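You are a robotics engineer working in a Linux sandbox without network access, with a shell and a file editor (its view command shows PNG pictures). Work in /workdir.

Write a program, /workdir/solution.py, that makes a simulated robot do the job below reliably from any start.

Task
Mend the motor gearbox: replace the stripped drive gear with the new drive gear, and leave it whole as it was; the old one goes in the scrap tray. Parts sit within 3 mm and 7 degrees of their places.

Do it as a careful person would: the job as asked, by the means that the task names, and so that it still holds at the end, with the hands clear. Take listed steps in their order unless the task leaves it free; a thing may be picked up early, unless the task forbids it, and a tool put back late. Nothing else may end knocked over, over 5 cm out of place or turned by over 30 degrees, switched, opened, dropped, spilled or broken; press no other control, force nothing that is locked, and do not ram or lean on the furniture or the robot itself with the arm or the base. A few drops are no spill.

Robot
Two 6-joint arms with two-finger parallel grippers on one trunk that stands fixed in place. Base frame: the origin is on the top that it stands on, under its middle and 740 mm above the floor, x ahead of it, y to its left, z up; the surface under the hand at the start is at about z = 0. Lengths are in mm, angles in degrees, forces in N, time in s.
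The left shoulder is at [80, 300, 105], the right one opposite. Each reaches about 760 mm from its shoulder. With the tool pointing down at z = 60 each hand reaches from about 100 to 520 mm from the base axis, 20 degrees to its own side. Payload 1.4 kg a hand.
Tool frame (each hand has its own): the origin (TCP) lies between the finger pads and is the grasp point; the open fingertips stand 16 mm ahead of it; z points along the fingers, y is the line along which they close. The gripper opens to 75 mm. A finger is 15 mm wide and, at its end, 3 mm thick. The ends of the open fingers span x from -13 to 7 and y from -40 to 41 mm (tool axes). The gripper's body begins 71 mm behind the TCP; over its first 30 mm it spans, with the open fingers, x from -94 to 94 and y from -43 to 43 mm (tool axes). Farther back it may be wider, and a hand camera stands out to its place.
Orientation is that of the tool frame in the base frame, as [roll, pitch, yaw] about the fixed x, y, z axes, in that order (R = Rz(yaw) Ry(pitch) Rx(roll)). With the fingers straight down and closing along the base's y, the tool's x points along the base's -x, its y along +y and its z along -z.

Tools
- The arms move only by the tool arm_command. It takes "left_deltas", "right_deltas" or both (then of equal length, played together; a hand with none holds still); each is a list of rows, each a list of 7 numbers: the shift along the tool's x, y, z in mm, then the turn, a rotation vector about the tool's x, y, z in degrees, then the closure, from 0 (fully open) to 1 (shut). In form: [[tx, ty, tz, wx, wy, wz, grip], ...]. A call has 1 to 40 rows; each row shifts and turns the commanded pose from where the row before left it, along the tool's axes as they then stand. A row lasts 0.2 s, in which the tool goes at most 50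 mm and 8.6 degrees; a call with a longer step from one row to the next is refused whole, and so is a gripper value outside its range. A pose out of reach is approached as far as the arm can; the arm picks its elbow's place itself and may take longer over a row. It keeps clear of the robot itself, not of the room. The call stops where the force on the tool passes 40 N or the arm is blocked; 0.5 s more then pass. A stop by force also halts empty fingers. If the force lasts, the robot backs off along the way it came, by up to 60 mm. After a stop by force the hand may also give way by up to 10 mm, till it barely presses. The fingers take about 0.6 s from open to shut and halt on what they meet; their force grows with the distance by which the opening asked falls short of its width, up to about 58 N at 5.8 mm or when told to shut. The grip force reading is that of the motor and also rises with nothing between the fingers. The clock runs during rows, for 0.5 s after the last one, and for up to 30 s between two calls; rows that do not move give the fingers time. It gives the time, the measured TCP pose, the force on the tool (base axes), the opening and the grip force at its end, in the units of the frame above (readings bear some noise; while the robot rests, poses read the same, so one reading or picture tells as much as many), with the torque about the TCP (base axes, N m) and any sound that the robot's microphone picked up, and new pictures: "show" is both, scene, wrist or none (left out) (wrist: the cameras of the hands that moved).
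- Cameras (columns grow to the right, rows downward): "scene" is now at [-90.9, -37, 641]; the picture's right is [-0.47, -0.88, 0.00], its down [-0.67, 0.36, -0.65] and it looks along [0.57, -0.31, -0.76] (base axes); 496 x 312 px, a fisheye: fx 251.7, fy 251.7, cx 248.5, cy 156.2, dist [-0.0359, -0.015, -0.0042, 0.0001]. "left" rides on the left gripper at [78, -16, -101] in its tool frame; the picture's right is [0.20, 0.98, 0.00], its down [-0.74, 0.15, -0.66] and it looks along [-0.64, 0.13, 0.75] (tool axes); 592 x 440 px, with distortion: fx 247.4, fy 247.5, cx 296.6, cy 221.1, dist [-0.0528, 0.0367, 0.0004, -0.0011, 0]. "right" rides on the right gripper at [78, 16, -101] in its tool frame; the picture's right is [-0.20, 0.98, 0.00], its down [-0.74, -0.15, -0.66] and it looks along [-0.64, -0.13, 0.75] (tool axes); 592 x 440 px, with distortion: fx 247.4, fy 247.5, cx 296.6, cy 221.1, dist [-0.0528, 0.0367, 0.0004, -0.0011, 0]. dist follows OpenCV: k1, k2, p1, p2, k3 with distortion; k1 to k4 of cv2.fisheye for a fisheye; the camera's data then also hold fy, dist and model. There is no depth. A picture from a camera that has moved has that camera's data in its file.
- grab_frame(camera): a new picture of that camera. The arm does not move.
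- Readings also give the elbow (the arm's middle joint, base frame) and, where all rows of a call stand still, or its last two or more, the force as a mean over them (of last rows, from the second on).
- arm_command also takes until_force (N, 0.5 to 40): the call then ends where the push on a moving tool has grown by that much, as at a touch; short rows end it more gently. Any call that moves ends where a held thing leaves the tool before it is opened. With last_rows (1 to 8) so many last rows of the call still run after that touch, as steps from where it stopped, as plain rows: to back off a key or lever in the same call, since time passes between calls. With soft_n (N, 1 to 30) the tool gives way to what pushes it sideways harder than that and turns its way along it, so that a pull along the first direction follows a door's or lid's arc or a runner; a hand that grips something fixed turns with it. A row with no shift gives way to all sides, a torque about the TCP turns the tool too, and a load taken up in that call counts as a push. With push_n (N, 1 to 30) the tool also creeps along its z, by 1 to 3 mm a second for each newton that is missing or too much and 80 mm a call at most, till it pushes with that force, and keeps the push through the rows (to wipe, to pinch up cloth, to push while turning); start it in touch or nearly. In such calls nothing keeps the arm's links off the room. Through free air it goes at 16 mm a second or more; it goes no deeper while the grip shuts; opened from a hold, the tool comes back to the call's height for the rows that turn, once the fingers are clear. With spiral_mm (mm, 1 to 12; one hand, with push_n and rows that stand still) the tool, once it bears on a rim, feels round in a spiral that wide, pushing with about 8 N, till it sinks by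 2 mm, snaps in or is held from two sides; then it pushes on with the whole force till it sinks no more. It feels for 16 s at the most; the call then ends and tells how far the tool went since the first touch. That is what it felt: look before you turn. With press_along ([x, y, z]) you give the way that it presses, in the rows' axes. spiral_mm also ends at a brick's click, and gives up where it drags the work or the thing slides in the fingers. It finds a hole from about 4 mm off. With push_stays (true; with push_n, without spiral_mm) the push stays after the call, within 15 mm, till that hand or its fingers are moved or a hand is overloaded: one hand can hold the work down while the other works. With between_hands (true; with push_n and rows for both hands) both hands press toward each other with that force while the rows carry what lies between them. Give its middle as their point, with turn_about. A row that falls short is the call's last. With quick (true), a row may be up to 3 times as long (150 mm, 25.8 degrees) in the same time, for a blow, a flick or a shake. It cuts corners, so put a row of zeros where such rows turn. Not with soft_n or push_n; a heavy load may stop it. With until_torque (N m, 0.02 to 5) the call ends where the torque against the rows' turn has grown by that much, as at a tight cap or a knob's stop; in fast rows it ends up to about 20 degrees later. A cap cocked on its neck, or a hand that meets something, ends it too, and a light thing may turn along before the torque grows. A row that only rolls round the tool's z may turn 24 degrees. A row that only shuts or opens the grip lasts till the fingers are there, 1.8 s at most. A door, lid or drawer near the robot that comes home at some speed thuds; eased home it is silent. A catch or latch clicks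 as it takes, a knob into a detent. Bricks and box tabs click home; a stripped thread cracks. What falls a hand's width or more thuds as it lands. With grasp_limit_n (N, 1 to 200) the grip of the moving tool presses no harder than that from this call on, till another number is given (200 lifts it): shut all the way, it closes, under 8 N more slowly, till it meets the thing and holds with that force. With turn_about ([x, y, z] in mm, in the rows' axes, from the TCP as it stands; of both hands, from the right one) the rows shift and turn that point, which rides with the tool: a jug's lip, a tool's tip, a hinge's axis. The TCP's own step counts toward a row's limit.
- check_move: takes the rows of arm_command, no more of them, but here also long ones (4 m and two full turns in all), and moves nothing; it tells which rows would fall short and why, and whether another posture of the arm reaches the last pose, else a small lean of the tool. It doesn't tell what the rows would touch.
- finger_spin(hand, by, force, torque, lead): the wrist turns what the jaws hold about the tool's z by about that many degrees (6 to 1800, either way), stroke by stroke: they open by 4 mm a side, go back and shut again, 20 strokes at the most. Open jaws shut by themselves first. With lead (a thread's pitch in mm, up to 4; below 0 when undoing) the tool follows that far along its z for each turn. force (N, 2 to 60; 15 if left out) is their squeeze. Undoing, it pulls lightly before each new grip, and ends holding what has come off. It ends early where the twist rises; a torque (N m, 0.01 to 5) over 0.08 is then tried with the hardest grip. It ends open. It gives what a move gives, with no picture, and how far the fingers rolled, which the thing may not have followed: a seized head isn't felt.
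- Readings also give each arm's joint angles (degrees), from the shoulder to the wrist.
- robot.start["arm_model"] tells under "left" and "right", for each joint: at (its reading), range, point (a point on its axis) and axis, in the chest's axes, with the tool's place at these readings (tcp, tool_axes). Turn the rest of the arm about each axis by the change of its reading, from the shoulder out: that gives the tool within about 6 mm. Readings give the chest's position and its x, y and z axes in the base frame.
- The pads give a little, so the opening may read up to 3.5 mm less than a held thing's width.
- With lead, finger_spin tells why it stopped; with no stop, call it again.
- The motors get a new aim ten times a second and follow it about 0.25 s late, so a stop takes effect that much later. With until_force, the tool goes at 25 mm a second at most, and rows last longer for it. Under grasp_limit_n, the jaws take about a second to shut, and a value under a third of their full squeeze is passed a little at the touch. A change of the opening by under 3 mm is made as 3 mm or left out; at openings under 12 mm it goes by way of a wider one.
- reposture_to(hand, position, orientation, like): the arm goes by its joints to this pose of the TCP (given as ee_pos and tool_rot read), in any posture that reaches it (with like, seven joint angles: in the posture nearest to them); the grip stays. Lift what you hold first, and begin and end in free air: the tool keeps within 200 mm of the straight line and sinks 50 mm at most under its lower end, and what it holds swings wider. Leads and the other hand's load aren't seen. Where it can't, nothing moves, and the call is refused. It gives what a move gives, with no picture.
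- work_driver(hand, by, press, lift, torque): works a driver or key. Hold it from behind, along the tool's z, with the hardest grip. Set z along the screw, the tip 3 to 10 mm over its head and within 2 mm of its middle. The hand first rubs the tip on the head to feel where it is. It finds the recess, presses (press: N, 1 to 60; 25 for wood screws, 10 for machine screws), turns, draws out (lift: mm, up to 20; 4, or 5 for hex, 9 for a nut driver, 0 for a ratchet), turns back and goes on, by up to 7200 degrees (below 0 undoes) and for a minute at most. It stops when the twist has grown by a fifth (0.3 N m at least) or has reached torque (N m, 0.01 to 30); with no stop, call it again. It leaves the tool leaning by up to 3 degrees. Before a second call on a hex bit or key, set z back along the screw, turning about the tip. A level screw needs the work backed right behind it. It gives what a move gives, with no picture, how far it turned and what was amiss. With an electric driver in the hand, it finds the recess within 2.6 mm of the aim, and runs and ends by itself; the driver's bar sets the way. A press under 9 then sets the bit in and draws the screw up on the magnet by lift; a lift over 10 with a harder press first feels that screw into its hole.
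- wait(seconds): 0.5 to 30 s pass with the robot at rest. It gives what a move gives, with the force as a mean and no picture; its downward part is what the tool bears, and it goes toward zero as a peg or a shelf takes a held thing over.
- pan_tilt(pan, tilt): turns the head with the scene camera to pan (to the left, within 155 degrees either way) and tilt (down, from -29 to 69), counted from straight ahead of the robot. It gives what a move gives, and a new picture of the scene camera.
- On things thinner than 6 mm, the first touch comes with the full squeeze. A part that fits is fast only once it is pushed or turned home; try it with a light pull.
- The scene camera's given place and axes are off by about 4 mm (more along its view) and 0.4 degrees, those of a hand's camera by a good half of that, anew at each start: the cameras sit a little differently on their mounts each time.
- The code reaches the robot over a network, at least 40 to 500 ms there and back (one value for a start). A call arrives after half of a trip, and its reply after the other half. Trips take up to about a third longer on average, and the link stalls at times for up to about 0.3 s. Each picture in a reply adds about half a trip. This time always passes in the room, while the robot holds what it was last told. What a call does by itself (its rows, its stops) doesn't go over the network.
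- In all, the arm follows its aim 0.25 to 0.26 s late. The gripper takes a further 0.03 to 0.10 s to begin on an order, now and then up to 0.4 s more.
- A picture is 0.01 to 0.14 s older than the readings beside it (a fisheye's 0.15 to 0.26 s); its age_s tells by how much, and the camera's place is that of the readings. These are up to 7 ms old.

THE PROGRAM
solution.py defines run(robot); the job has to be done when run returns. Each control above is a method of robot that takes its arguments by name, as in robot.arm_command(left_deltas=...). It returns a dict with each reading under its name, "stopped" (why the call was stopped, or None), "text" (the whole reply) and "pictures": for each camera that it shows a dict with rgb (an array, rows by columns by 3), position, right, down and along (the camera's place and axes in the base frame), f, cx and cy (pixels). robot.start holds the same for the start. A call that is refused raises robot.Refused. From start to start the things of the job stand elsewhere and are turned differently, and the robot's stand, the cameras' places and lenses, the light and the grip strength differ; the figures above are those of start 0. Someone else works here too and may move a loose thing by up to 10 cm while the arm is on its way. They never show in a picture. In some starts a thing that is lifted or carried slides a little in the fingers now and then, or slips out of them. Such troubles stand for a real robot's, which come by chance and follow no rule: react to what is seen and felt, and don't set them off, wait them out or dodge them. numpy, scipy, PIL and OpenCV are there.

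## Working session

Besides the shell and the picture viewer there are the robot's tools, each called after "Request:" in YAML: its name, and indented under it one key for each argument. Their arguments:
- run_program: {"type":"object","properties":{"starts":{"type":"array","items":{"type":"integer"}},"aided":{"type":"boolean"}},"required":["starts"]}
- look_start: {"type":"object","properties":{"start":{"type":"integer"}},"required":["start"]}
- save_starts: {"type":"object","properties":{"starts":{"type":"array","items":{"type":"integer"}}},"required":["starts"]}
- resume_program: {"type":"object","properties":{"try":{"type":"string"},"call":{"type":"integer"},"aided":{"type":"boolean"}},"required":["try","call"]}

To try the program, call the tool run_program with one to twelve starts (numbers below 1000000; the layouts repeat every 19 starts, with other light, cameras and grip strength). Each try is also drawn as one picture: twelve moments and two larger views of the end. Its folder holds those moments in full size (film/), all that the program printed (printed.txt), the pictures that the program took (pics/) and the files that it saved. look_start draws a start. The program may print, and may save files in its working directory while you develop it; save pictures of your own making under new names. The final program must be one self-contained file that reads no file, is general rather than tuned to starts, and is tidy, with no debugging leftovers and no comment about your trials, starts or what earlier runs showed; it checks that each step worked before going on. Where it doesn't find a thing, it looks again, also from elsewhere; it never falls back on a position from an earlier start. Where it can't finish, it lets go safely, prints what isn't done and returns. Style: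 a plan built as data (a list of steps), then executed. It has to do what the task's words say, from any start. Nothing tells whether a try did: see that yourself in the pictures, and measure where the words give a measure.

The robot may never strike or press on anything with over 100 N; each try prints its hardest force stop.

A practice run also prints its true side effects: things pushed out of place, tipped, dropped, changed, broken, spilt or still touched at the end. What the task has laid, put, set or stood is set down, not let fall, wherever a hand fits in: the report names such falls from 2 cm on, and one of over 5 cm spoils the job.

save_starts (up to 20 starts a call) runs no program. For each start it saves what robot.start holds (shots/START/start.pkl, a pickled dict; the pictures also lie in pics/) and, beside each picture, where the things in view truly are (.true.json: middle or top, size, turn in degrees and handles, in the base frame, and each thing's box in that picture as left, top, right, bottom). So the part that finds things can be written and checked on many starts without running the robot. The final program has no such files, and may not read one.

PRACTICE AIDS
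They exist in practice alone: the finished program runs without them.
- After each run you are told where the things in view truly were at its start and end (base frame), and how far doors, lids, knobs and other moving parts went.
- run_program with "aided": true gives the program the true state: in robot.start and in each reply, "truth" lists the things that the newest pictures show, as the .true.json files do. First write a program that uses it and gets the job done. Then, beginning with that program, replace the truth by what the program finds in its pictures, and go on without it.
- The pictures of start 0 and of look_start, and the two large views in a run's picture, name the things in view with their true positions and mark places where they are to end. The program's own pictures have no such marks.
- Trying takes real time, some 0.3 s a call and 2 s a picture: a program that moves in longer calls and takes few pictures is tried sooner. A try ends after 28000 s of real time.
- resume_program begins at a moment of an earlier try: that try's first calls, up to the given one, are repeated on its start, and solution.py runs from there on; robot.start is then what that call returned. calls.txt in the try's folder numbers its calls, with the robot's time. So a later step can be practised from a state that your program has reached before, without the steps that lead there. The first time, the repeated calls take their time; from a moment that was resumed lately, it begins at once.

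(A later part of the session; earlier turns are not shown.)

```bash
cd /workdir/runs/012_start0 && ls | head -20; awk '/>> move new gear case/{f=1} f{print} /#123 /{if(f) exit}' notes.txt | cut -c1-260
```

```text
calls.txt
film
film.png
log.pkl
notes.txt
pics
printed.txt
solution.py
v004h.jpg
v006h.jpg
v008h.jpg
v010h.jpg
v012h.jpg
v014h.jpg
v016h.jpg
v017.jpg
v018.jpg
v020.jpg
v021.jpg
v022.jpg
>> move new gear case #104
>> take left new gear #104
>> seize left new gear 30 #104
>> park right #104
  #105 arm_command 12 {} t 457.0 right [295.9, -301.2, 233.4] F [-0.3, 1.1, -1.6] w 59.8 0.1  
  #106 arm_command 25 {'show': 'wrist'} t 462.8 left [346.9, -40.6, 67.7] F [-0.6, 0.0, 0.1] w 60.4 0.1  
LOOK 106 left 1.5s case 0.77 old gear 0.83 new gear 0.48 spares 1.00 tray 0.75 moved [ 0.8  0.9 -1.5  0.2  0.1  0.2]  ERR new gear[-0.6  0.6  0.1] t0/0.0 spares[-0.8  0.9  0. ] t0/0.0
>> settle left 3 new gear #106
  #107 arm_command 2 {'show': 'wrist'} t 465.4 left [346.5, -40.9, 64.2] F [-0.3, 0.6, 0.6] w 60.4 0.1  
LOOK 107 left 0.2s case 0.61 old gear 0.87 new gear 0.50 spares 1.00 tray 0.75 moved [ 0.2 -0.   0.2 -0.  -0.  -0.1]  ERR new gear[-0.6  0.6  0.1] t0/0.0 spares[-0.8  0.9  0. ] t0/0.0
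<< settle [-0.1  0.5  1.1 -0.  -0.  -0.1] 0s
>> settle left 1.3 new gear #107
  #108 arm_command 6 {'show': 'wrist'} t 467.6 left [346.8, -40.9, 33.2] F [0.2, -0.4, -0.4] w 60.4 0.0  
LOOK 108 left 1.2s case 0.41 old gear 0.81 new gear 0.40 spares 0.96 tray 0.56 moved [-0.2 -0.1 -0.6  0.   0.  -0. ]  ERR new gear[-0.6  0.6  0.1] t0/0.0 spares[-0.8  0.9  0. ] t0/0.0
<< settle [ 0.2  0.1 -0.2 -0.2 -0.2 -0.1] 1s
  #109 arm_command 4 {'show': 'wrist'} t 470.3 left [347.3, -40.5, 32.6] F [-1.0, 1.2, 0.2] w 41.8 58.2  
  #110 arm_command 6 {'show': 'wrist'} t 472.3 left [347.2, -40.3, 59.1] F [-1.9, 2.6, -1.8] w 41.8 57.7  
  #111 arm_command 2 {'show': 'wrist'} t 473.4 left [347.2, -40.0, 62.7] F [-1.0, 1.0, -1.3] w 41.8 58.2  
LOOK 111 left 1.8s case 0.56 old gear 0.80 new gear 0.52 spares 0.99 tray 0.75 moved [-0.9 -0.1 -0.4  0.1  0.1 -0.1] held [ 0.3  0.   0.1 -0.   0.3 -0. ] ERR new gear[-0.2  0.7 -0.2] t1/1.3 spares[-0.8  0.9  0. ] t0/0.0
>> put left case #111
>> park right #111
  #112 arm_command 19 {'show': 'wrist'} t 480.3 left [366.3, 125.6, 130.7] F [1.8, -1.0, -1.0] w 41.8 58.1  
LOOK 112 left 1.5s case 0.47 new gear 0.65 board 0.96 spares 0.98 moved [-0.1 -1.2 -0.2 -0.1 -0.  -0.2] held [ 0.3 -0.   0.1 -0.1  0.3 -0. ] ERR case[-0.4  1.   0. ] t0/0.0 new gear[-0.2  0.5 -0.4] t0/0.5
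>> settle left 0.9 case #112
  #113 arm_command 3 {'show': 'wrist'} t 483.2 left [364.3, 128.2, 121.0] F [1.5, -0.3, -0.7] w 41.8 58.0  
LOOK 113 left 1.6s case 0.50 new gear 0.59 board 0.86 spares 0.98 moved [-0.  -0.   0.1 -0.  -0.  -0. ] held [ 0.2  0.   0.1 -0.   0.3 -0. ] ERR case[-0.4  1.   0. ] t0/0.0 new gear[-0.1  0.3  0.1] t0/0.2
<< settle [-0.4  0.1 -0.4  0.2  0.1  0.1] 2s
>> lower left 2.5 False #113
  #114 arm_command 3 {'show': 'wrist'} t 486.2 left [364.6, 128.2, 113.0] F [1.0, -0.8, -0.5] w 41.8 57.9  
LOOK 114 left 1.4s case 0.44 new gear 0.63 board 0.90 spares 0.99 moved [ 0.1 -0.2  0.1 -0.  -0.  -0. ] held [ 0.2  0.1  0.1 -0.   0.3 -0. ] ERR case[-0.4  1.   0. ] t0/0.0 new gear[-0.6  1.2  0.3] t0/0.1
<< lower [ 0.1 -0.   0.3  0.   0.   0. ] 1s
>> lower left 1.8 True #114
  #115 arm_command 9 {'show': 'wrist'} t 490.2 left [363.7, 128.2, 82.6] F [0.6, 0.3, 3.5] w 41.8 58.2  
LOOK 115 left 1.9s case 0.55 new gear 0.50 spares 0.99 moved [ 0.5  0.1  0.1 -0.  -0.1  0.1] held [-0. -0.  0. -0.  0.  0.] ERR case[-0.4  1.  -0. ] t0/0.0 new gear[-9.5  1.7  8.5] t0/7.6
  #116 arm_command 12 {'show': 'wrist'} t 495.2 left [363.3, 128.5, 81.3] F [-0.9, 0.6, 8.1] w 41.8 57.6  
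LOOK 116 left 1.9s case 0.59 new gear 0.53 spares 0.98 moved [-0.4 -0.3  0.  -0.2  0.1  0. ] held [-0.  -0.   0.  -0.1  0.  -0. ] ERR case[-0.4  1.  -0. ] t0/0.0 new gear[-10.1   1.9   7.2] t5/1.9
>> feel left 2 #116
  #117 arm_command 19 {'show': 'wrist'} t 501.9 left [363.5, 128.2, 81.6] F [-3.3, 1.4, 0.8] w 41.8 57.4  
LOOK 117 left 1.3s case 0.59 new gear 0.47 spares 0.99 moved [-0.1  0.1 -0.3  0.   0.  -0.1] held [-0.2  0.1  0.1 -0.   0.1 -0. ] ERR case[-0.4  1.  -0. ] t0/0.0 new gear[-10.1   3.    7.2] t5/2.2
>> feel left 3 #117
  #118 arm_command 19 {'show': 'wrist'} t 507.7 left [363.4, 128.0, 81.6] F [-3.0, 1.8, 1.5] w 41.8 57.7  
LOOK 118 left 1.5s case 0.55 new gear 0.52 spares 0.99 moved [ 0.2  0.1  0.1 -0.1  0.   0. ] held [-0.1  0.1  0.1 -0.   0.1 -0. ] ERR case[-0.4  1.  -0. ] t0/0.0 new gear[-9.8  3.   7.3] t4/2.5
>> feel left 4.5 #118
  #119 arm_command 19 {'show': 'wrist'} t 513.8 left [363.3, 128.0, 81.3] F [-2.9, 1.9, 2.3] w 41.8 57.6  
LOOK 119 left 1.4s case 0.59 new gear 0.50 spares 0.99 moved [ 0.1 -0.   0.  -0.  -0.   0. ] held [-0.1  0.1  0.1 -0.  -0.  -0. ] ERR case[-0.4  1.  -0. ] t0/0.0 new gear[-10.9   2.9   7. ] t4/2.3
>> feel left 6 #119
  #120 arm_command 19 {'show': 'wrist'} t 519.6 left [363.3, 128.1, 81.2] F [-3.7, 1.2, 0.8] w 41.8 57.6  
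LOOK 120 left 1.2s case 0.55 new gear 0.56 spares 0.99 moved [ 0.1 -0.   0.  -0.  -0.   0. ] held [-0.1  0.   0.1 -0.1  0.1 -0. ] ERR case[-0.4  1.  -0. ] t0/0.0 new gear[-10.8   2.9   6.9] t4/2.1
!! lower left 1.8 True the new gear stays 8 mm high
!! put left case the new gear stays 8 mm high
!! move new gear case the new gear stays 8 mm high
>> regain #120
  #121 arm_command 8 {'show': 'wrist'} t 523.2 left [364.5, 127.3, 129.3] F [-0.4, 1.3, -2.0] w 41.8 58.1  
>> move new gear board #121
>> put left #121
>> park right #121
  #122 arm_command 24 {'show': 'wrist'} t 530.2 left [218.0, 8.0, 43.7] F [0.5, 0.4, -0.5] w 41.8 57.8  
LOOK 122 left 1.3s case 0.89 new gear 0.46 spares 0.83 tray 0.76 moved [0.2 0.6 0.2 0.  0.1 0.1] held [ 0.  0. -0. -0. -0.  0.] ERR new gear[-6.3  6.7  2.7] t26/21.2
>> settle left 3 #122
  #123 arm_command 5 {'show': 'wrist'} t 533.2 left [216.3, 11.7, 18.4] F [1.0, 0.2, 0.7] w 41.8 57.3  
```

```bash
cd /workdir/runs/012_start0 && ls v11*.jpg; cat ../../dev/mont.py; cat ../../dev/crop.py
```

```text
v111.jpg
v112.jpg
v113.jpg
v114.jpg
v115.jpg
v116.jpg
v117.jpg
v118.jpg
v119.jpg
import sys, numpy as np, cv2
# mont.py out cols scale [rot] files...
out=sys.argv[1]; cols=int(sys.argv[2]); sc=float(sys.argv[3]); fs=sys.argv[4:]
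rot=fs[0]=='rot'
if rot: fs=fs[1:]
ims=[]
for f in fs:
    im=cv2.imread(f)
    if rot and 'scene' not in f: im=im[::-1,::-1]
    im=cv2.resize(im,None,fx=sc,fy=sc,interpolation=cv2.INTER_CUBIC)
    cv2.putText(im,f.split('/')[-1][:-4],(5,15),0,0.5,(0,255,255),1); ims.append(im)
h=max(i.shape[0] for i in ims); w=max(i.shape[1] for i in ims)
ims=[np.pad(i,((0,h-i.shape[0]),(0,w-i.shape[1]),(0,0))) for i in ims]
while len(ims)%cols: ims.append(np.zeros_like(ims[0]))
cv2.imwrite(out,np.vstack([np.hstack(ims[i:i+cols]) for i in range(0,len(ims),cols)]))
import sys, numpy as np, cv2
# crop.py out scale gamma file:x0,y0,x1,y1 ...   (coordinates in the upright picture)
out=sys.argv[1]; sc=float(sys.argv[2]); g=float(sys.argv[3]); ims=[]
for a in sys.argv[4:]:
    f,b=a.split(':'); x0,y0,x1,y1=map(int,b.split(','))
    im=cv2.imread(f)
    if 'scene' not in f: im=im[::-1,::-1]
    im=cv2.resize(im[y0:y1,x0:x1],None,fx=sc,fy=sc,interpolation=cv2.INTER_CUBIC)
    ims.append((255*(im/255.)**g).astype(np.uint8))
h=max(i.shape[0] for i in ims)
cv2.imwrite(out,np.hstack([np.pad(i,((0,h-i.shape[0]),(0,4),(0,0))) for i in ims]))
```

```bash
cd /workdir/runs/012_start0 && python ../../dev/mont.py /tmp/m.png 2 0.8 v113.jpg v114.jpg v115.jpg v116.jpg
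```

```text
(no output)
```

View /tmp/m.png

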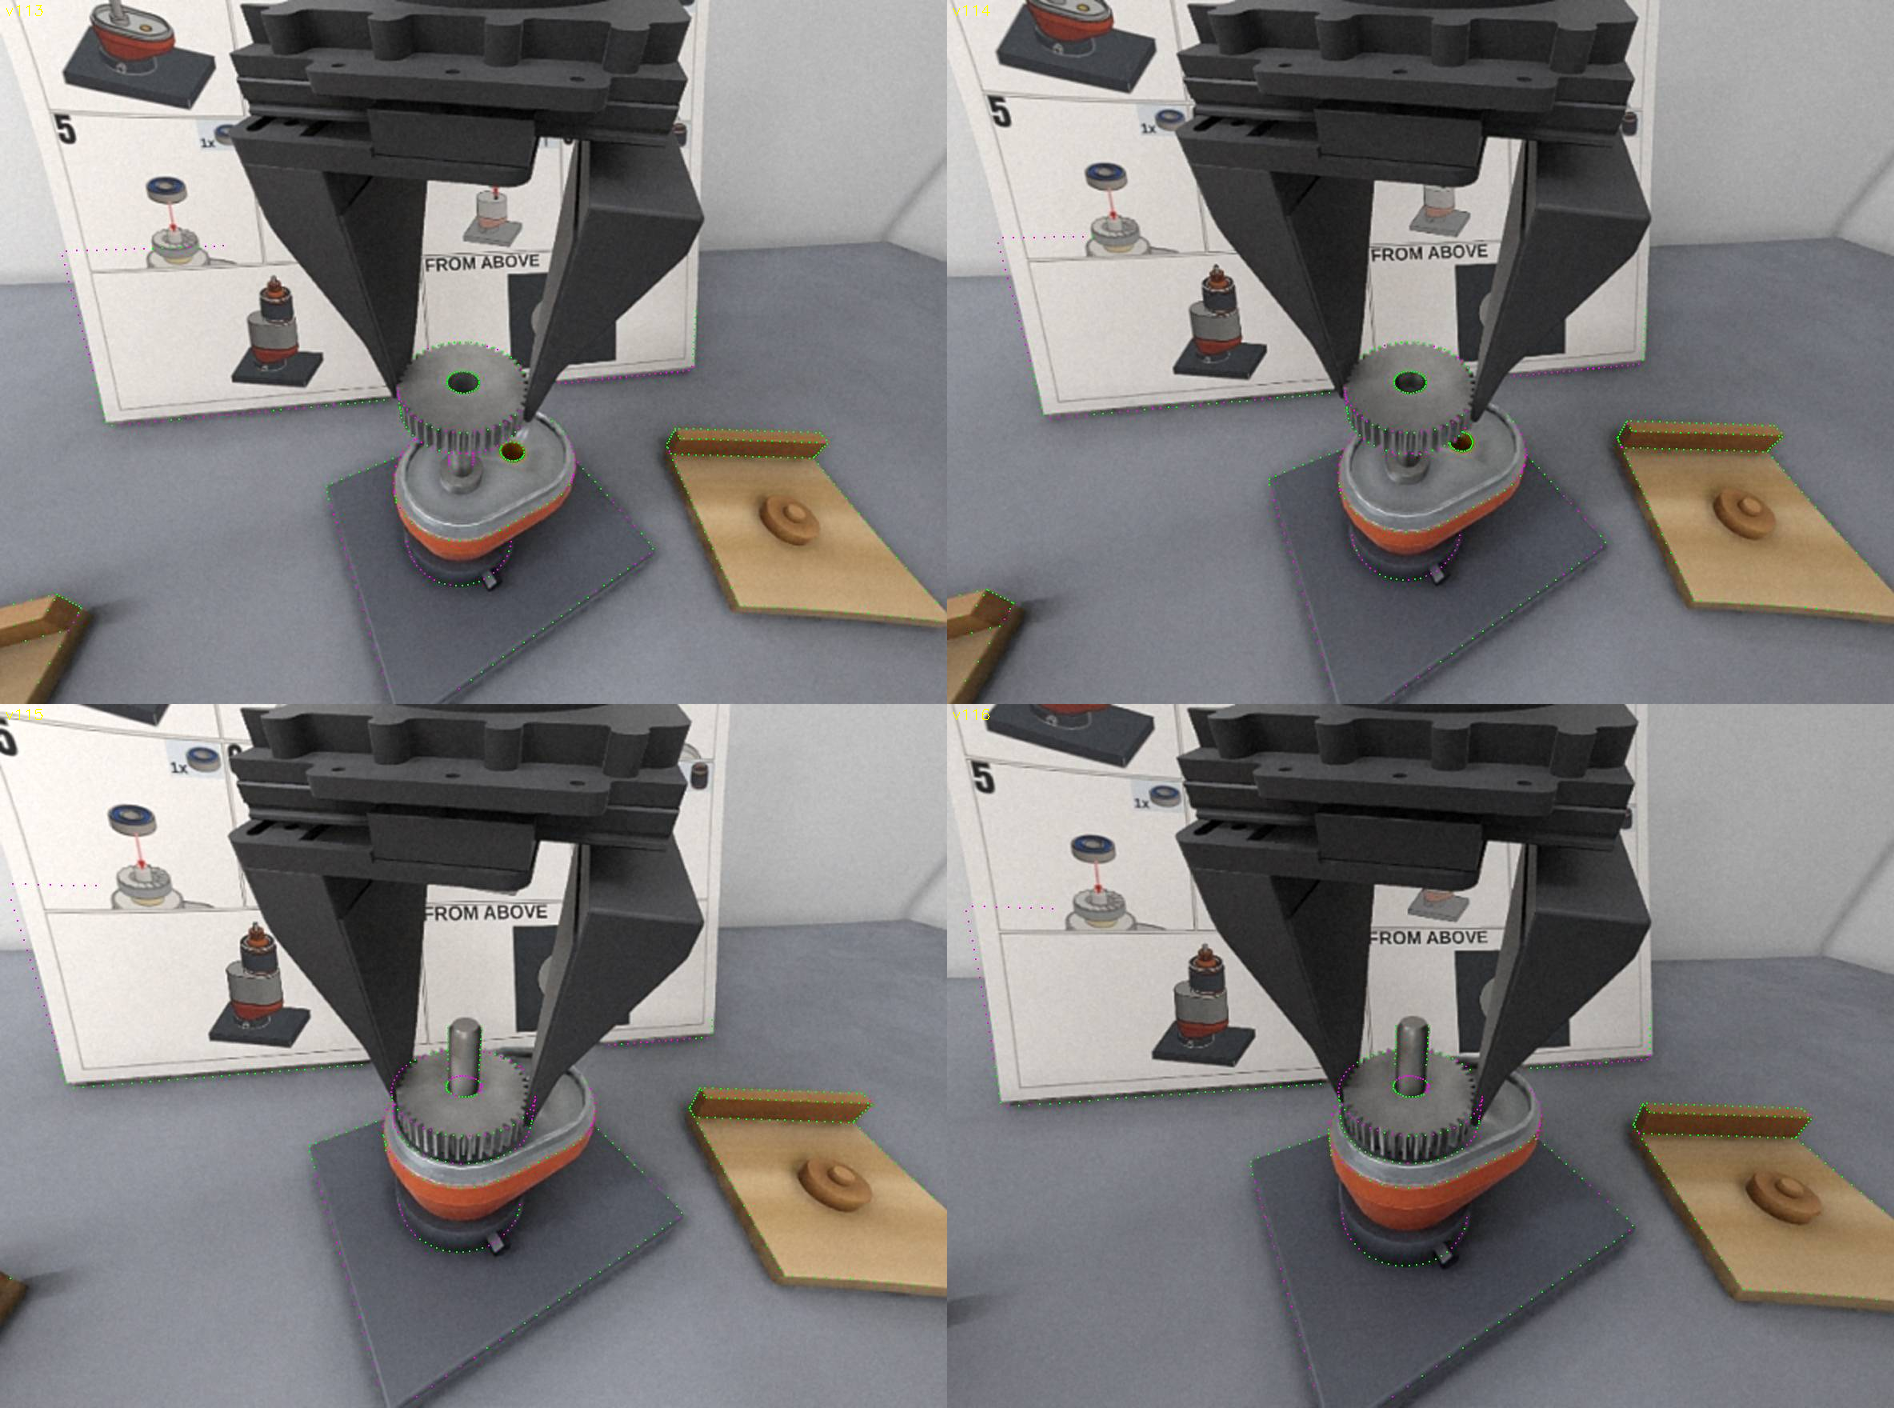

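```bash
cd /workdir/runs && show(){ awk -v a="#$2 " -v b="#$3 " 'index($0,a){f=1} f{print} index($0,b){if(f) exit}' $1/notes.txt | grep -v '^>>' | sed 's/arm_command//; s/{.show.: .wrist.}//' | cut -c1-250; }; show 012_start3 146 154; echo; show 012_start3 170 178; echo; show 012_start5 205 213
```

```text
  #146  3  t 753.2 left [365.4, 160.1, 134.3] F [-0.4, -0.1, -0.6] w 55.4 59.6  
LOOK 146 left 4.5s case 0.41 cover 0.61 ratchet 0.00 old gear 0.62 new gear 0.53 spares 1.00 tray 0.90 moved [-0.2 -1.3  0.2 -0.1 -0.  -0.2] held [ 0.3  0.1 -0.1  0.2 -0.2 -0. ] ERR case[1.3 0.1 0. ] t0/0.0 cover[ 2.2 -1.9  1.5] t1/0.2
  #147  1  t 759.3 left [365.4, 161.2, 136.3] F [-1.8, 0.5, -2.6] w 55.4 60.2  
LOOK 147 left 4.2s case 0.48 cover 0.61 ratchet 0.00 old gear 0.60 new gear 0.38 spares 0.98 tray 0.85 moved [-0.4 -0.7 -0.1  0.   0.  -0.1] held [ 0.3  0.2 -0.1  0.2 -0.2 -0. ] ERR case[1.3 0.1 0. ] t0/0.0 cover[ 1.9 -1.2  1.3] t1/0.4
  #148  2  t 765.2 left [367.1, 161.2, 136.0] F [1.0, -0.2, -1.4] w 55.4 59.4  
LOOK 148 left 5.9s case 0.46 cover 0.63 ratchet 0.21 old gear 0.60 new gear 0.38 spares 1.00 tray 0.93 moved [-0.1 -0.6  0.1 -0.1 -0.  -0.1] held [ 0.4  0.1 -0.1  0.2 -0.2 -0. ] ERR case[1.3 0.1 0. ] t0/0.0 cover[ 1.7 -1.2  1.1] t1/0.4
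<< settle [ 0.4 -0.3  0.3 -0.4  0.1  0.1] 15s
  #149  6  t 773.7 left [366.2, 160.3, 110.5] F [-0.3, 0.2, -0.8] w 55.4 59.4  
LOOK 149 left 4.1s case 0.43 cover 0.59 old gear 0.72 new gear 0.79 spares 0.93 tray 0.96 moved [ 0.8 -0.1  0.4  0.  -0.2  0. ] held [ 0.5  0.1 -0.1  0.2 -0.3 -0. ] ERR case[1.3 0.1 0. ] t0/0.0 cover[ 1.6 -2.6  0.6] t0/0.4
<< lower [ 0.4 -0.7 -0.2 -0.3 -0.2  0.1] 4s
  #150  4  t 780.0 left [366.1, 160.6, 99.3] F [-0.4, -0.2, -1.3] w 55.4 59.8  
LOOK 150 left 3.3s case 0.77 cover 0.52 spares 0.97 tray 1.00 moved [ 0.4 -0.1  0.1 -0.1 -0.1  0.1] held [ 0.2  0.1 -0.1  0.2 -0.2  0. ] ERR case[ 2.6 -2.8  0. ] t0/0.0 cover[ 1.7 -2.   0.4] t0/0.3
<< lower [-1.   2.7  0.6 -0.2 -0.3  0.3] 3s
  #151  5  t 785.7 left [366.4, 157.8, 92.7] F [-0.3, 1.2, 6.5] w 55.4 59.9  
LOOK 151 left 2.5s case 0.75 cover 0.70 spares 0.86 moved [ 0.3 -0.3  0.2 -0.  -0.1 -0. ] held [-0.4 -0.1 -0.   0.1  0.1  0.1] ERR case[ 2.6 -2.8  0. ] t0/0.0 cover[ 1.9 -2.2  1. ] t0/0.1
  #152  4  t 790.3 left [366.6, 158.1, 92.8] F [1.0, 1.4, 5.0] w 55.4 59.5  
LOOK 152 left 2.0s case 0.79 cover 0.72 spares 0.98 tray 1.00 moved [-0.1 -0.3 -0.  -0.   0.  -0. ] held [-0.5  0.  -0.   0.1  0.1  0. ] ERR case[ 2.6 -2.8  0. ] t0/0.0 cover[ 1.1 -2.   1. ] t0/0.1
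  #153  19  t 797.5 left [366.6, 157.8, 92.9] F [-1.2, 0.7, 1.8] w 55.4 59.4  
LOOK 153 left 2.0s case 0.77 cover 0.68 spares 0.93 tray 1.00 moved [ 0.1  0.1 -0.1  0.  -0.   0. ] held [-0.4  0.  -0.1  0.2  0.1  0. ] ERR case[ 2.6 -2.8  0. ] t0/0.0 cover[ 1.1 -2.2  1. ] t0/0.1
  #154  19  t 804.8 left [366.8, 158.0, 92.9] F [-2.1, 1.7, 1.9] w 55.4 59.9  

  #170  12  t 891.8 left [365.9, 157.1, 146.1] F [-0.6, 0.1, -1.7] w 55.4 60.1  
LOOK 170 left 8.2s case 0.35 cover 0.65 bearing 0.26 ratchet 0.06 old gear 0.68 new gear 0.34 spares 0.61 tray 0.90 moved [ 1.5 -2.4  1.8 -0.2 -0.5 -0.3] held [ 0.5  0.1 -0.   0.1 -0.7 -0. ] ERR case[ 2.5 -2.5  0. ] t0/0.0 cover[ 3.2 -4.3  2.4] t1/0.
  #171  3  t 901.9 left [365.5, 161.0, 135.9] F [0.7, 0.0, -0.4] w 55.4 60.2  
LOOK 171 left 7.6s case 0.55 cover 0.70 ratchet 0.67 old gear 0.49 new gear 0.13 spares 0.85 tray 0.68 moved [-1.2 -0.6 -1.  -0.   0.3 -0.1] held [ 0.5  0.1 -0.   0.2 -0.7 -0. ] ERR case[ 2.5 -2.5  0. ] t0/0.0 cover[ 2.8 -2.   1. ] t2/0.6
  #172  2  t 911.3 left [367.4, 160.1, 137.7] F [-0.1, -1.1, -1.2] w 55.4 59.9  
LOOK 172 left 5.7s case 0.52 cover 0.66 ratchet 0.51 old gear 0.88 new gear 0.13 spares 0.84 tray 0.54 moved [ 0.   0.3 -0.2  0.   0.   0. ] held [ 0.4  0.1 -0.   0.2 -0.6 -0. ] ERR case[ 2.5 -2.5  0. ] t0/0.0 cover[ 2.7 -2.5  0.5] t1/0.2
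<< settle [ 0.2 -0.  -0.3 -0.  -0.2  0.1] 14s
  #173  6  t 919.6 left [366.6, 159.8, 112.1] F [0.9, 0.4, -1.4] w 55.4 59.7  
LOOK 173 left 3.4s case 0.66 cover 0.62 old gear 0.86 new gear 0.23 spares 0.73 tray 0.92 moved [ 0.8 -0.1  0.6 -0.1 -0.2  0. ] held [ 0.1  0.1  0.   0.1 -0.6 -0. ] ERR case[ 2.4 -2.5  0. ] t0/0.0 cover[ 2.5 -2.4  0.4] t1/0.1
<< lower [ 0.1  0.1 -0.4 -0.1  0.   0.1] 4s
  #174  4  t 925.2 left [366.0, 159.9, 100.1] F [0.3, -0.2, -0.6] w 55.4 60.2  
LOOK 174 left 2.7s case 0.71 cover 0.56 old gear 0.79 spares 0.80 tray 1.00 moved [-0.  -0.  -0.1 -0.1  0.   0. ] held [ 0.1  0.1  0.1  0.1 -0.7 -0. ] ERR case[ 2.4 -2.5  0. ] t0/0.0 cover[ 2.8 -2.1  0.3] t1/0.3
<< lower [-0.6  0.3 -0.5 -0.   0.3  0.2] 3s
  #175  5  t 930.3 left [366.3, 159.1, 94.4] F [-1.6, 1.0, 4.5] w 55.4 60.4  
LOOK 175 left 3.9s case 0.76 cover 0.44 old gear 0.71 spares 0.75 tray 0.96 moved [ 0.8  0.1  0.5 -0.1 -0.2  0.1] held [-0.3 -0.  -0.   0.1 -0.4  0. ] ERR case[ 2.4 -2.5  0. ] t0/0.0 cover[ 1.7 -2.4 -0.2] t1/0.2
  #176  3  t 936.2 left [366.1, 158.9, 94.4] F [0.1, 0.4, 5.2] w 55.4 59.5  
LOOK 176 left 2.2s case 0.73 cover 0.61 old gear 0.75 spares 0.74 tray 0.97 moved [ 0.1  0.1  0.   0.  -0.   0. ] held [-0.  0.  0.  0. -0. -0.] ERR case[ 2.4 -2.5  0. ] t0/0.0 cover[-0.2  0.7  1.8] t1/1.0
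  #177  19  t 943.6 left [366.8, 158.4, 94.7] F [-2.6, 2.4, 1.8] w 55.4 59.8  
LOOK 177 left 2.3s case 0.76 cover 0.56 old gear 0.79 spares 0.86 tray 0.97 moved [-0.   0.1 -0.  -0.1  0.   0. ] held [-0.7  0.2  0.1 -0.   0.1 -0.1] ERR case[ 2.4 -2.5  0. ] t0/0.0 cover[-0.   1.2  1.2] t1/0.8
  #178  19  t 951.1 left [366.7, 158.3, 94.7] F [-2.0, 2.3, 3.0] w 55.4 59.8  

  #205  1  t 963.5 left [338.6, 114.5, 134.3] F [-0.5, 0.8, -2.7] w 55.5 57.9  
LOOK 205 left 4.9s case 0.21 cover 0.68 ratchet 0.00 new gear 0.42 moved [0. 0. 0. 0. 0. 0.] held [ 0.  0.  0.  0. -0. -0.] ERR case[ 0.6 -0.5  0.1] t0/0.0 cover[-0.1 -0.7  0.1] t1/0.2
  #206  1  t 969.7 left [339.0, 113.6, 134.9] F [-1.1, -0.5, -1.3] w 55.5 58.1  
LOOK 206 left 5.9s case 0.38 cover 0.67 ratchet 0.02 new gear 0.30 moved [ 1.3  0.1 -0.2 -0.  -0.2 -0. ] held [ 0.2  0.1  0.1  0.1 -0.3 -0. ] ERR case[ 0.6 -0.5  0.1] t0/0.0 cover[ 0.6 -0.7 -0.4] t1/0.4
  #207  2  t 977.2 left [337.9, 113.6, 134.6] F [-0.1, 0.8, -1.2] w 55.5 57.6  
LOOK 207 left 4.3s case 0.52 cover 0.70 ratchet 0.48 new gear 0.08 moved [ 0.3  0.2  0.   0.  -0.1 -0. ] held [ 0.4  0.1  0.   0.1 -0.4 -0. ] ERR case[ 0.6 -0.5  0.1] t0/0.0 cover[ 0.7 -1.7 -0.7] t1/0.1
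<< settle [ 0.1 -0.2  0.4 -0.1 -0.1  0.1] 21s
  #208  6  t 983.8 left [337.9, 113.5, 108.2] F [-0.2, -0.6, -1.5] w 55.5 58.0  
LOOK 208 left 2.7s case 0.64 cover 0.65 new gear 0.30 moved [ 0.5 -0.2  0.2 -0.  -0.1 -0. ] held [ 0.3  0.   0.   0.1 -0.3 -0. ] ERR case[ 0.6 -0.5  0.1] t0/0.0 cover[ 0.9 -1.6  0. ] t1/0.0
<< lower [ 0.3 -0.1 -0.9 -0.  -0.  -0. ] 3s
  #209  4  t 988.5 left [337.4, 113.3, 94.4] F [0.7, 0.0, -0.8] w 55.5 57.9  
LOOK 209 left 2.6s case 0.84 cover 0.66 moved [ 0.3  0.4 -0.1 -0.   0.   0.1] held [-0.  0.  0.  0.  0. -0.] ERR case[ 0.6 -0.5  0.1] t0/0.0 cover[1.9 2.5 1.5] t1/0.9
<< lower [ 1.3  4.  -1.4  0.8 -0.5 -0.4] 3s
  #210  5  t 993.2 left [336.7, 112.0, 90.0] F [0.7, 2.1, 3.8] w 55.5 57.5  
LOOK 210 left 2.7s case 0.79 cover 0.66 moved [ 0.5  0.2  0.  -0.  -0.1  0. ] held [ 1.  -0.  -0.2  0.  -0.4 -0. ] ERR case[ 0.6 -0.5  0.1] t0/0.0 cover[1.1 1.4 0.8] t0/0.3
  #211  4  t 997.9 left [337.1, 112.1, 90.1] F [-1.1, 0.9, 3.9] w 55.5 58.3  
LOOK 211 left 3.0s case 0.85 cover 0.65 moved [-0.  0.  0. -0.  0.  0.] held [ 1.  -0.1 -0.2 -0.  -0.3 -0. ] ERR case[ 0.6 -0.5  0.1] t0/0.0 cover[1.4 1.5 1. ] t0/0.3
  #212  19  t 1005.9 left [337.0, 112.0, 90.3] F [-0.4, 1.6, 1.3] w 55.5 58.3  
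LOOK 212 left 2.3s case 0.92 cover 0.67 moved [ 0.2  0.3 -0.   0.  -0.   0. ] held [ 1.1 -0.1 -0.2 -0.  -0.4 -0. ] ERR case[ 0.6 -0.5  0.1] t0/0.0 cover[1.3 1.5 1.1] t0/0.4
  #213  19  t 1013.1 left [336.8, 111.9, 90.4] F [-1.8, 1.9, 1.1] w 55.5 58.1  
```

```bash
cd /workdir/runs && show(){ awk -v a="#$2 " -v b="#$3 " 'index($0,a){f=1} f{print} index($0,b){if(f) exit}' $1/notes.txt | grep -v '^>>' | sed 's/arm_command//; s/{.show.: .wrist.}//' | cut -c1-250; }; show 012_start1 114 122; echo; show 012_start1 139 162; echo; show 012_start7 50 60
```

```text
  #114  3  t 484.7 left [374.3, 123.4, 120.6] F [1.0, -1.0, -0.4] w 41.8 57.4  
LOOK 114 left 2.2s case 0.37 old gear 0.74 new gear 0.61 board 0.90 spares 0.86 tray 0.80 moved [ 0.4  0.4  0.2 -0.  -0.   0.1] held [ 0.  0. -0.  0.  0.  0.] ERR case[-0.8 -2.   0.1] t0/0.0 new gear[ 0.  -0.9  0.3] t1/0.6
  #115  2  t 488.0 left [372.2, 123.1, 123.7] F [-0.4, -0.6, -1.4] w 41.8 57.4  
LOOK 115 left 2.1s case 0.37 old gear 0.77 new gear 0.56 board 0.75 spares 0.81 tray 0.74 moved [-0.1 -0.3 -0.2  0.  -0.  -0.1] held [-0.   0.  -0.1  0.  -0.  -0. ] ERR case[-0.8 -2.   0.1] t0/0.0 new gear[-0.3 -1.6  0.1] t1/0.3
  #116  1  t 491.2 left [372.3, 123.7, 125.5] F [1.6, -0.7, -0.7] w 41.8 57.0  
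LOOK 116 left 1.9s case 0.37 old gear 0.75 new gear 0.60 board 0.78 spares 0.79 tray 0.77 moved [ 0.2 -0.4  0.1 -0.1 -0.1 -0.1] held [-0.1 -0.  -0.1 -0.  -0.  -0. ] ERR case[-0.8 -2.   0.1] t0/0.0 new gear[ 0.  -1.4  0. ] t2/0.7
  #117  2  t 494.2 left [371.8, 124.8, 125.7] F [-0.7, 0.0, -1.0] w 41.8 56.7  
LOOK 117 left 1.8s case 0.40 old gear 0.72 new gear 0.56 board 0.83 spares 0.87 tray 0.70 moved [-0.2  0.2  0.1  0.   0.  -0. ] held [-0. -0. -0.  0. -0. -0.] ERR case[-0.8 -2.   0.1] t0/0.0 new gear[ 0.2 -1.   0.4] t2/0.3
<< settle [-0.9  0.2  1.8 -0.2 -0.1 -0.1] 8s
  #118  3  t 497.4 left [372.4, 124.0, 116.6] F [0.2, -0.8, 0.2] w 41.8 57.0  
LOOK 118 left 2.1s case 0.37 old gear 0.68 new gear 0.55 board 0.78 spares 0.85 tray 0.80 moved [ 0.1  0.4  0.2  0.  -0.   0. ] held [-0.   0.  -0.1  0.  -0.   0. ] ERR case[-0.8 -2.   0.1] t0/0.0 new gear[-0.  -1.2 -0.6] t2/0.1
<< lower [-0.1 -0.1  1.3 -0.  -0.1  0.2] 2s
  #119  10  t 502.3 left [372.0, 123.7, 85.3] F [-0.4, -0.3, 4.6] w 41.8 56.4  
LOOK 119 left 1.9s case 0.42 old gear 0.74 new gear 0.47 spares 0.87 tray 1.00 moved [ 0.4  0.2 -0.1 -0.  -0.   0. ] held [-0. -0.  0.  0. -0.  0.] ERR case[-0.8 -2.   0.1] t0/0.0 new gear[-3.5  1.6  2.8] t1/3.2
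  #120  7  t 506.4 left [373.2, 123.9, 85.4] F [-1.0, 0.7, 1.9] w 41.8 57.0  
LOOK 120 left 2.9s case 0.40 old gear 0.73 new gear 0.42 spares 0.84 tray 0.83 moved [ 0.1  0.1 -0.1  0.1 -0.1 -0. ] held [-0.7 -0.1 -0.3  0.  -0.1 -0. ] ERR case[-0.8 -2.   0.1] t0/0.0 new gear[-4.8  1.9  2.6] t3/1.0
  #121  19  t 513.9 left [372.8, 123.3, 85.7] F [-1.3, 1.4, 0.7] w 41.8 56.9  
LOOK 121 left 2.5s case 0.39 old gear 0.70 new gear 0.43 spares 0.83 tray 0.94 moved [ 0.5  0.7 -0.   0.1 -0.1  0.1] held [-0.7 -0.1 -0.3  0.  -0.1  0. ] ERR case[-0.8 -2.   0.1] t0/0.0 new gear[-4.8  1.9  1.9] t3/0.9
  #122  19  t 521.0 left [372.8, 123.3, 85.7] F [-1.7, 2.5, 0.2] w 41.8 57.4  

  #139  4  t 610.3 left [307.9, 388.6, 44.0] F [-5.4, -0.9, 6.0] w 41.8 56.9  
LOOK 139 left 4.1s case 0.71 cover 0.50 coil 0.77 spacer 0.61 new gear 0.45 board 0.90 rest 0.80 moved [ 0.1  0.3  0.3  0.  -0.1  0. ] held [ 0.   0.   0.1 -0.   0.  -0. ] ERR new gear[-2.4 -0.9 -0.4] t3/2.9 board[-1.8 -0.9 -0. ] t0/0.0
  #140  4  t 616.0 left [308.5, 388.5, 43.4] F [-7.1, 0.0, 8.5] w 41.8 57.1  
LOOK 140 left 5.8s case 0.73 cover 0.61 coil 0.74 spacer 0.59 new gear 0.46 board 0.90 rest 0.82 moved [-0.1  0.4  0.5 -0.  -0.1  0.1] held [ 0.   0.1  0.1 -0.   0.  -0. ] ERR new gear[-1.8 -0.8 -0.5] t3/3.0 board[-2.8 -0.9 -0. ] t0/0.0
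  #141  4  t 623.3 left [308.9, 388.4, 42.9] F [-6.0, -1.5, 9.5] w 41.8 57.2  
LOOK 141 left 5.5s case 0.73 cover 0.53 coil 0.74 spacer 0.60 new gear 0.42 board 0.95 rest 0.78 moved [ 0.1  0.2  0.6  0.  -0.1  0. ] held [ 0.   0.1  0.1 -0.   0.  -0. ] ERR new gear[-2.2 -1.  -0.5] t3/3.1 board[-2.7 -0.9 -0. ] t0/0.0
<< settle [ 9.1  4.1  9.2  1.  -2.9 -0.2] 22s
  #142  7  t 631.0 left [311.4, 389.0, 38.8] F [-12.6, -1.8, 16.7] w 41.4 56.8  
LOOK 142 left 9.1s case 0.74 cover 0.52 coil 0.72 spacer 0.59 new gear 0.45 board 0.94 rest 0.74 moved [ 2.6  0.3  2.7  0.2 -0.5 -0.2] held [-0.   0.1  0.1  0.   0.  -0. ] ERR new gear[-0.8 -1.2  0. ] t5/4.3 board[-3.7 -0.9 -0. ] t0/0.0
  #143  8  t 642.5 left [313.0, 389.8, 37.9] F [-9.5, -0.7, 15.8] w 41.4 56.9  
LOOK 143 left 7.9s case 0.70 cover 0.53 coil 0.68 spacer 0.51 new gear 0.45 board 0.92 rest 0.35 moved [ 0.1 -0.3  0.4 -0.1 -0.   0.1] held [-0.1  0.1  0.1  0.  -0.  -0. ] ERR new gear[-1.1 -0.7 -0.6] t5/4.8 board[-4.7 -0.9 -0. ] t0/0.0
  #144  19  t 655.0 left [306.8, 387.5, 42.6] F [-4.3, 1.4, 8.9] w 41.8 56.6  
LOOK 144 left 7.9s case 0.56 cover 0.52 coil 0.75 spacer 0.59 new gear 0.42 board 0.97 rest 0.75 moved [-2.3 -0.2 -2.6 -0.   0.6  0.2] held [ 0.   0.   0.1 -0.   0.1  0. ] ERR new gear[-2.6 -1.5 -0.3] t2/1.8 board[-5.6 -0.9 -0. ] t0/0.0
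  #145  19  t 667.6 left [283.0, 376.4, 27.9] F [-1.3, 0.0, 3.8] w 41.4 56.1  
LOOK 145 left 6.8s case 0.61 cover 0.81 coil 0.72 spacer 0.51 new gear 0.36 board 0.79 moved [-1.5  0.3 -0.8  0.1  0.4  0.2] held [ 0.   0.   0.1  0.  -0.3 -0. ] ERR new gear[-3.2 -1.1 -0.2] t3/5.1 board[-6.6 -0.9 -0. ] t0/0.0
<< lower [-18.4  -8.3   1.2  -2.1   4.7   0. ] 32s
  #146  4 {} t 675.9 left [282.1, 374.1, 28.3] F [-1.9, -0.8, 8.5] w 59.6 0.2  
  #147  6  t 678.0 left [266.5, 364.7, 44.2] F [0.3, 0.6, 0.3] w 59.6 0.0  
  #148  4  t 679.5 left [262.0, 361.3, 52.0] F [-1.3, 0.1, -0.6] w 59.6 0.0  
  #149  2  t 680.6 left [260.3, 360.1, 53.5] F [-0.1, -0.4, 0.0] w 59.6 0.1  
LOOK 149 left 4.3s case 0.75 cover 0.56 coil 0.77 spacer 0.65 new gear 0.68 board 0.42 moved [-0.5  0.4 -0.4  0.   0.1  0.2]  ERR new gear[-2.8 -1.1 -0. ] t0/0.0 board[-6.6 -0.9 -0. ] t0/0.0
<< put ('board', array([14.,  0.,  9.]), 0) 65s
  #150  28  t 693.9 left [283.4, 366.8, 53.4] F [0.4, -0.6, 0.7] w 59.6 0.0  
LOOK 150 left 6.2s cover 0.68 coil 0.82 armature 0.64 bearing 0.94 spacer 0.54 new gear 0.63 board 0.95 rest 0.63 moved [-2.4  0.3  0.9 -0.2  0.2  0.1]  ERR new gear[-5.1 -0.2 -0.1] t0/0.0 board[-6.5 -0.8 -0. ] t0/0.0
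  #151  3  t 701.5 left [284.8, 369.8, 56.7] F [0.3, -0.6, -0.1] w 59.6 0.1  
LOOK 151 left 2.5s cover 0.74 coil 0.75 armature 0.45 bearing 1.00 spacer 0.57 new gear 0.73 board 0.94 rest 0.70 moved [-0.1 -0.8 -0.1 -0.1  0.  -0.1]  ERR new gear[-5.2 -0.2 -0.1] t0/0.0 board[-6.5 -0.8 -0. ] t0/0.0
<< settle [ 0.5 -2.6  0.3 -0.1 -0.1 -0.3] 3s
  #152  6  t 705.9 left [285.3, 373.1, 26.2] F [-0.1, -0.1, 2.1] w 59.6 0.0  
LOOK 152 left 3.5s cover 0.68 spacer 0.59 new gear 0.53 board 0.98 rest 0.71 moved [-1.1 -0.3  0.1 -0.   0.1 -0.1]  ERR new gear[-5.2 -0.2 -0.1] t0/0.0 board[-6.5 -0.8 -0. ] t0/0.0
<< settle [ 1.1  0.6 -0.2 -0.1  0.  -0.3] 4s
  #153  4  t 711.1 left [284.5, 372.3, 26.0] F [-0.2, 0.0, 0.5] w 42.2 56.8  
  #154  6  t 713.0 left [283.3, 371.8, 57.4] F [-0.4, -0.2, -2.8] w 42.2 57.1  
LOOK 154 left 3.4s cover 0.69 coil 0.85 armature 0.31 new gear 0.41 board 0.95 rest 0.76 moved [-0.9  0.2 -0.2 -0.1  0.1  0.1] held [-0.4  0.1 -0.3  0.   0.  -0. ] ERR new gear[-5.5  0.4 -0.3] t0/0.1 board[-6.5 -0.8 -0. ] t0/0.0
  #155  31  t 724.2 left [376.6, 120.5, 131.0] F [1.8, -0.3, -1.4] w 42.2 57.0  
LOOK 155 left 5.8s case 0.26 cover 0.77 armature 0.89 bearing 0.72 ratchet 0.66 new gear 0.53 board 0.73 rest 0.69 moved [-0.7 -0.7 -0.9 -0.2  0.2  0.4] held [-0.6  0.1 -0.4 -0.   0.1  0. ] ERR case[-0.8 -1.7  0.1] t0/0.0 new gear[-2.3 -0.7 -0.4] t1/
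  #156  3  t 731.4 left [376.8, 122.2, 123.7] F [1.2, -0.6, -0.6] w 42.2 57.3  
LOOK 156 left 5.4s case 0.17 cover 0.73 armature 0.88 bearing 0.65 ratchet 0.83 new gear 0.47 board 0.85 rest 0.82 moved [-0.7 -0.9 -0.3 -0.1  0.1  0.1] held [-0.5  0.1 -0.4 -0.   0.1 -0. ] ERR case[-0.8 -1.7  0.1] t0/0.0 new gear[-2.5 -0.7 -1. ] t1/
  #157  1  t 737.7 left [374.1, 123.5, 124.9] F [2.1, -0.4, 0.8] w 42.2 57.3  
LOOK 157 left 3.2s case 0.05 cover 0.76 armature 0.68 bearing 0.67 ratchet 0.75 new gear 0.47 board 0.95 rest 0.85 moved [-0.3  0.   0.1  0.1 -0.  -0. ] held [-0.5  0.1 -0.4 -0.   0.1 -0. ] ERR case[-0.8 -1.7  0.1] t0/0.0 new gear[-2.3 -0.3 -0.6] t1/
!! settle left 0.9 case the case is not where it was
!! put left case the case is not where it was
!! move new gear case the case is not where it was
  #158  3  t 742.3 left [373.1, 123.4, 133.8] F [-0.7, 0.2, -0.8] w 42.2 56.6  
  #159  30 {} t 750.3 left [224.7, 464.9, 238.9] F [1.0, 0.2, -0.2] w 42.2 56.5  
  #160 pan_tilt 0 {'pan': 7.121574747541624, 'tilt': 56.80794985755722} t 751.5 left [224.7, 464.9, 238.8] F [0.5, 0.1, -0.1] w 42.2 57.0  
  #161 grab_frame 0 {'camera': 'scene'} t None left None F None w None None  
LOOK 161 head 8.0s cover 0.88 coil 0.58 armature 0.65 bearing 0.53 old gear 0.71 new gear 0.38 board 0.67 spares 0.79 tray 0.92 moved [-0.2 -0.1 -0.1  0.  -0.   0. ]  
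<< add [([382.0, 99.0, 52.0], 0, np.float64(4.3), np.int64(0)), ([373.0, 123.0, 51.0], 0, np.float64(2.3), np.int64(0)), ([395.0, 116.0, 54.0], 0, np.float64(0.9), np.int64(0)), ([523.0, 104.0, 55.0], 0, np.float64(0.5), np.int64(0))] 9s
LOOK 161 head 2.0s case 0.74 cover 0.88 coil 0.58 armature 0.65 old gear 0.69 new gear 0.42 board 0.66 spares 0.81 tray 0.92 moved [ 0.  -0.1  0.1  0.   0.   0. ]  ERR case[-1.  -1.7  0. ] t0/0.0
<< find (array([383.,  99.,  51.]), 'lean 0', 'yaw -67', None) 21s
  #162  26  t 777.3 left [374.4, 117.9, 131.8] F [1.9, -0.3, 0.2] w 42.2 56.9  

  #50  4  t 228.4 left [316.6, 363.1, 47.6] F [-3.1, -2.3, 5.6] w 55.5 55.8  
LOOK 50 left 1.5s cover 0.51 coil 0.84 board 1.00 rest 1.00 moved [ 0.5 -0.1  0.2  0.1 -0.1 -0.2] held [ 0.6  0.   0.3 -0.1 -0.5 -0. ] ERR cover[-1.1  1.2  0.4] t3/3.3 board[-0.9  0.4 -0. ] t0/0.0
  #51  5  t 231.8 left [316.7, 363.2, 47.3] F [-3.1, -2.7, 8.4] w 55.5 56.2  
LOOK 51 left 1.2s cover 0.49 coil 0.83 board 0.99 rest 1.00 moved [ 0.   0.1  0.1  0.1 -0.  -0. ] held [ 0.5 -0.   0.3 -0.1 -0.5 -0. ] ERR cover[-1.1  0.3  0.2] t3/3.4 board[-0.9  0.4 -0. ] t0/0.0
  #52  5  t 234.8 left [316.4, 363.3, 47.4] F [-4.9, -3.4, 11.4] w 55.5 55.7  
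LOOK 52 left 1.1s cover 0.51 coil 0.82 board 0.99 rest 1.00 moved [ 0.1  0.1  0.2  0.1 -0.1 -0. ] held [ 0.6 -0.   0.3 -0.1 -0.5 -0. ] ERR cover[-1.2  0.5  0.4] t3/3.2 board[-0.9  0.4 -0. ] t0/0.0
<< settle [ 9.3  4.3  9.4  1.7 -2.7  0. ] 6s
  #53  7  t 238.2 left [318.0, 365.0, 42.6] F [-8.9, -6.2, 16.5] w 55.5 56.0  
LOOK 53 left 2.2s cover 0.47 coil 0.80 board 0.90 rest 1.00 moved [ 2.2  1.7  2.4  0.5 -0.5  0.1] held [ 0.4 -0.1  0.3 -0.2 -0.5 -0. ] ERR cover[ 0.4  2.8 -0.9] t4/4.5 board[-0.7  2.7 -0.1] t0/0.0
  #54  9  t 243.1 left [318.1, 365.6, 42.4] F [-9.1, -5.5, 18.6] w 55.5 56.3  
LOOK 54 left 1.5s cover 0.55 coil 0.80 board 0.94 rest 0.96 moved [ 0.4  0.2  0.4  0.  -0.1 -0. ] held [ 0.  0.  0.  0. -0. -0.] ERR cover[1.4 2.8 0. ] t5/4.9 board[-0.   2.7 -0.1] t0/0.0
  #55  19  t 249.3 left [315.4, 363.8, 48.1] F [-4.3, -4.3, 11.9] w 55.5 55.9  
LOOK 55 left 1.6s cover 0.57 coil 0.82 board 1.00 moved [-1.4 -0.1 -1.7  0.   0.3 -0.2] held [ 0.1 -0.1 -0.  -0.  -0.  -0. ] ERR cover[-0.1  2.4  0.1] t2/2.6 board[-1.   2.6 -0. ] t0/0.0
  #56  19  t 255.6 left [314.0, 363.2, 49.9] F [-3.6, -2.9, 10.6] w 55.5 56.0  
LOOK 56 left 1.5s cover 0.59 coil 0.81 board 1.00 moved [-0.1 -0.1 -0.3  0.   0.  -0.1] held [ 0.  -0.1 -0.   0.   0.   0. ] ERR cover[-0.8  1.4  0.4] t1/1.5 board[-0.9  1.6 -0. ] t0/0.0
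  #57  19  t 261.9 left [313.4, 363.0, 50.6] F [-3.4, -3.2, 9.9] w 55.5 55.6  
LOOK 57 left 1.5s cover 0.57 coil 0.81 board 1.00 moved [-0.1  0.  -0.1  0.1  0.  -0.1] held [ 0.  -0.1 -0.   0.   0.   0. ] ERR cover[-0.6  2.  -0.3] t1/0.9 board[-0.9  1.6 -0. ] t0/0.0
  #58  19  t 268.1 left [293.9, 355.3, 36.7] F [-2.3, -1.2, 2.7] w 55.5 55.6  
LOOK 58 left 2.2s cover 0.38 coil 0.81 board 1.00 moved [-0.5  0.8 -0.4  0.   0.1  0.2] held [ 0.1 -0.2  0.   0.   0.6  0.1] ERR cover[-0.6  1.6 -0.9] t6/5.5 board[-0.8  1.4 -0. ] t0/0.0
<< lower [-14.9  -4.4   4.8  -2.1   5.    0.7] 11s
  #59  4 {} t 271.9 left [277.4, 346.8, 25.7] F [-0.6, -0.2, 0.9] w 73.3 0.1  
  #60  8  t 274.2 left [260.7, 340.3, 73.8] F [1.0, 0.1, -0.1] w 73.7 0.1  
```

```bash
cd /workdir/runs && python ../dev/mont.py /tmp/m.png 2 0.8 012_start7/v051.jpg 012_start1/v140.jpg 012_start1/v157.jpg 012_start3/v149.jpg; grep -n "def look" -A48 /tmp/src_v1/g_bench.py
```

```text
62:    def look(self, camera):
63-        """Corrects the belief by a picture, allowing for things that were nudged or have slid."""
64-        view, held = camera.view(), camera.held
65-        if held:
66-            held.put(camera, held.seat, held.doubt, held.pivot)
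67-        things, self.seen = self.in_view(camera, view), {}
68-        if not things:
69-            return
70-        chosen, fit = self.fit(camera, view, things)
71-        for i in np.argsort(-fit.shown):
72-            thing, cov = things[i], self.belief.cov.copy()
73-            loose = not thing.socket() and thing.name != "rest"
74-            if fit.shown[i] > ENOUGH and (thing is held or loose and fit.found[i] < 0.6):
75-                self.belief.blur(thing.block, SLIDE_DOUBT if thing is held else flat(6, 4))
76-                other = self.fit(camera, view, things)[1]
77-                if other.found[i] > max(fit.found[i] + 0.1, SURE) and other.score() > fit.score():
78-                    fit = other
79-                else:
80-                    self.belief.cov = cov
81-        self.seen = {thing: found for thing, shown, found in zip(things, fit.shown, fit.found) if shown > ENOUGH}
82-        present = [thing for thing in things if self.seen.get(thing, 1) > THERE]
83-        if present and len(present) < len(things):
84-            chosen, fit = self.fit(camera, view, present)
85-        if present and fit.found @ fit.shown > SURE * fit.shown.sum():
86-            slid = held and self.belief.cov[held.block[0], held.block[0]] > held.doubt[0] ** 2 + 1
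87-            self.belief.learn(chosen, fit.values, fit.cov)
88-            if slid:
89-                held.put(camera, inverse(camera.pose()) @ held.pose(), held.doubt, held.pivot)
90-        return fit
91-
92-    def expect(self, *things):
93-        """Makes sure that the last picture does not speak against these things."""
94-        for thing in things:
95-            if self.seen.get(thing, 1) < THERE:
96-                raise Lost(thing)
97-
98-    def floors(self, points):
99-        """For each point, the thing on whose floor it lies (None for the table), and that floor's height."""
100-        under, heights = np.full(len(points), None), np.zeros(len(points))
101-        for name, (height, *half) in FLOORS.items():
102-            thing = self.things[name]
103-            if thing.known():
104-                on = (np.abs(carry(inverse(thing.pose()), points)[:, :2]) < half).all(axis=1)
105-                under[on], heights[on] = thing, height
106-        return under, heights
107-
108-    def guesses(self, camera, view, thing, centre, reach):
109-        """The places within `reach` (along x and y) of `centre` where the picture is most like the thing."""
110-        back, guesses = inverse(camera.eye()), []
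```

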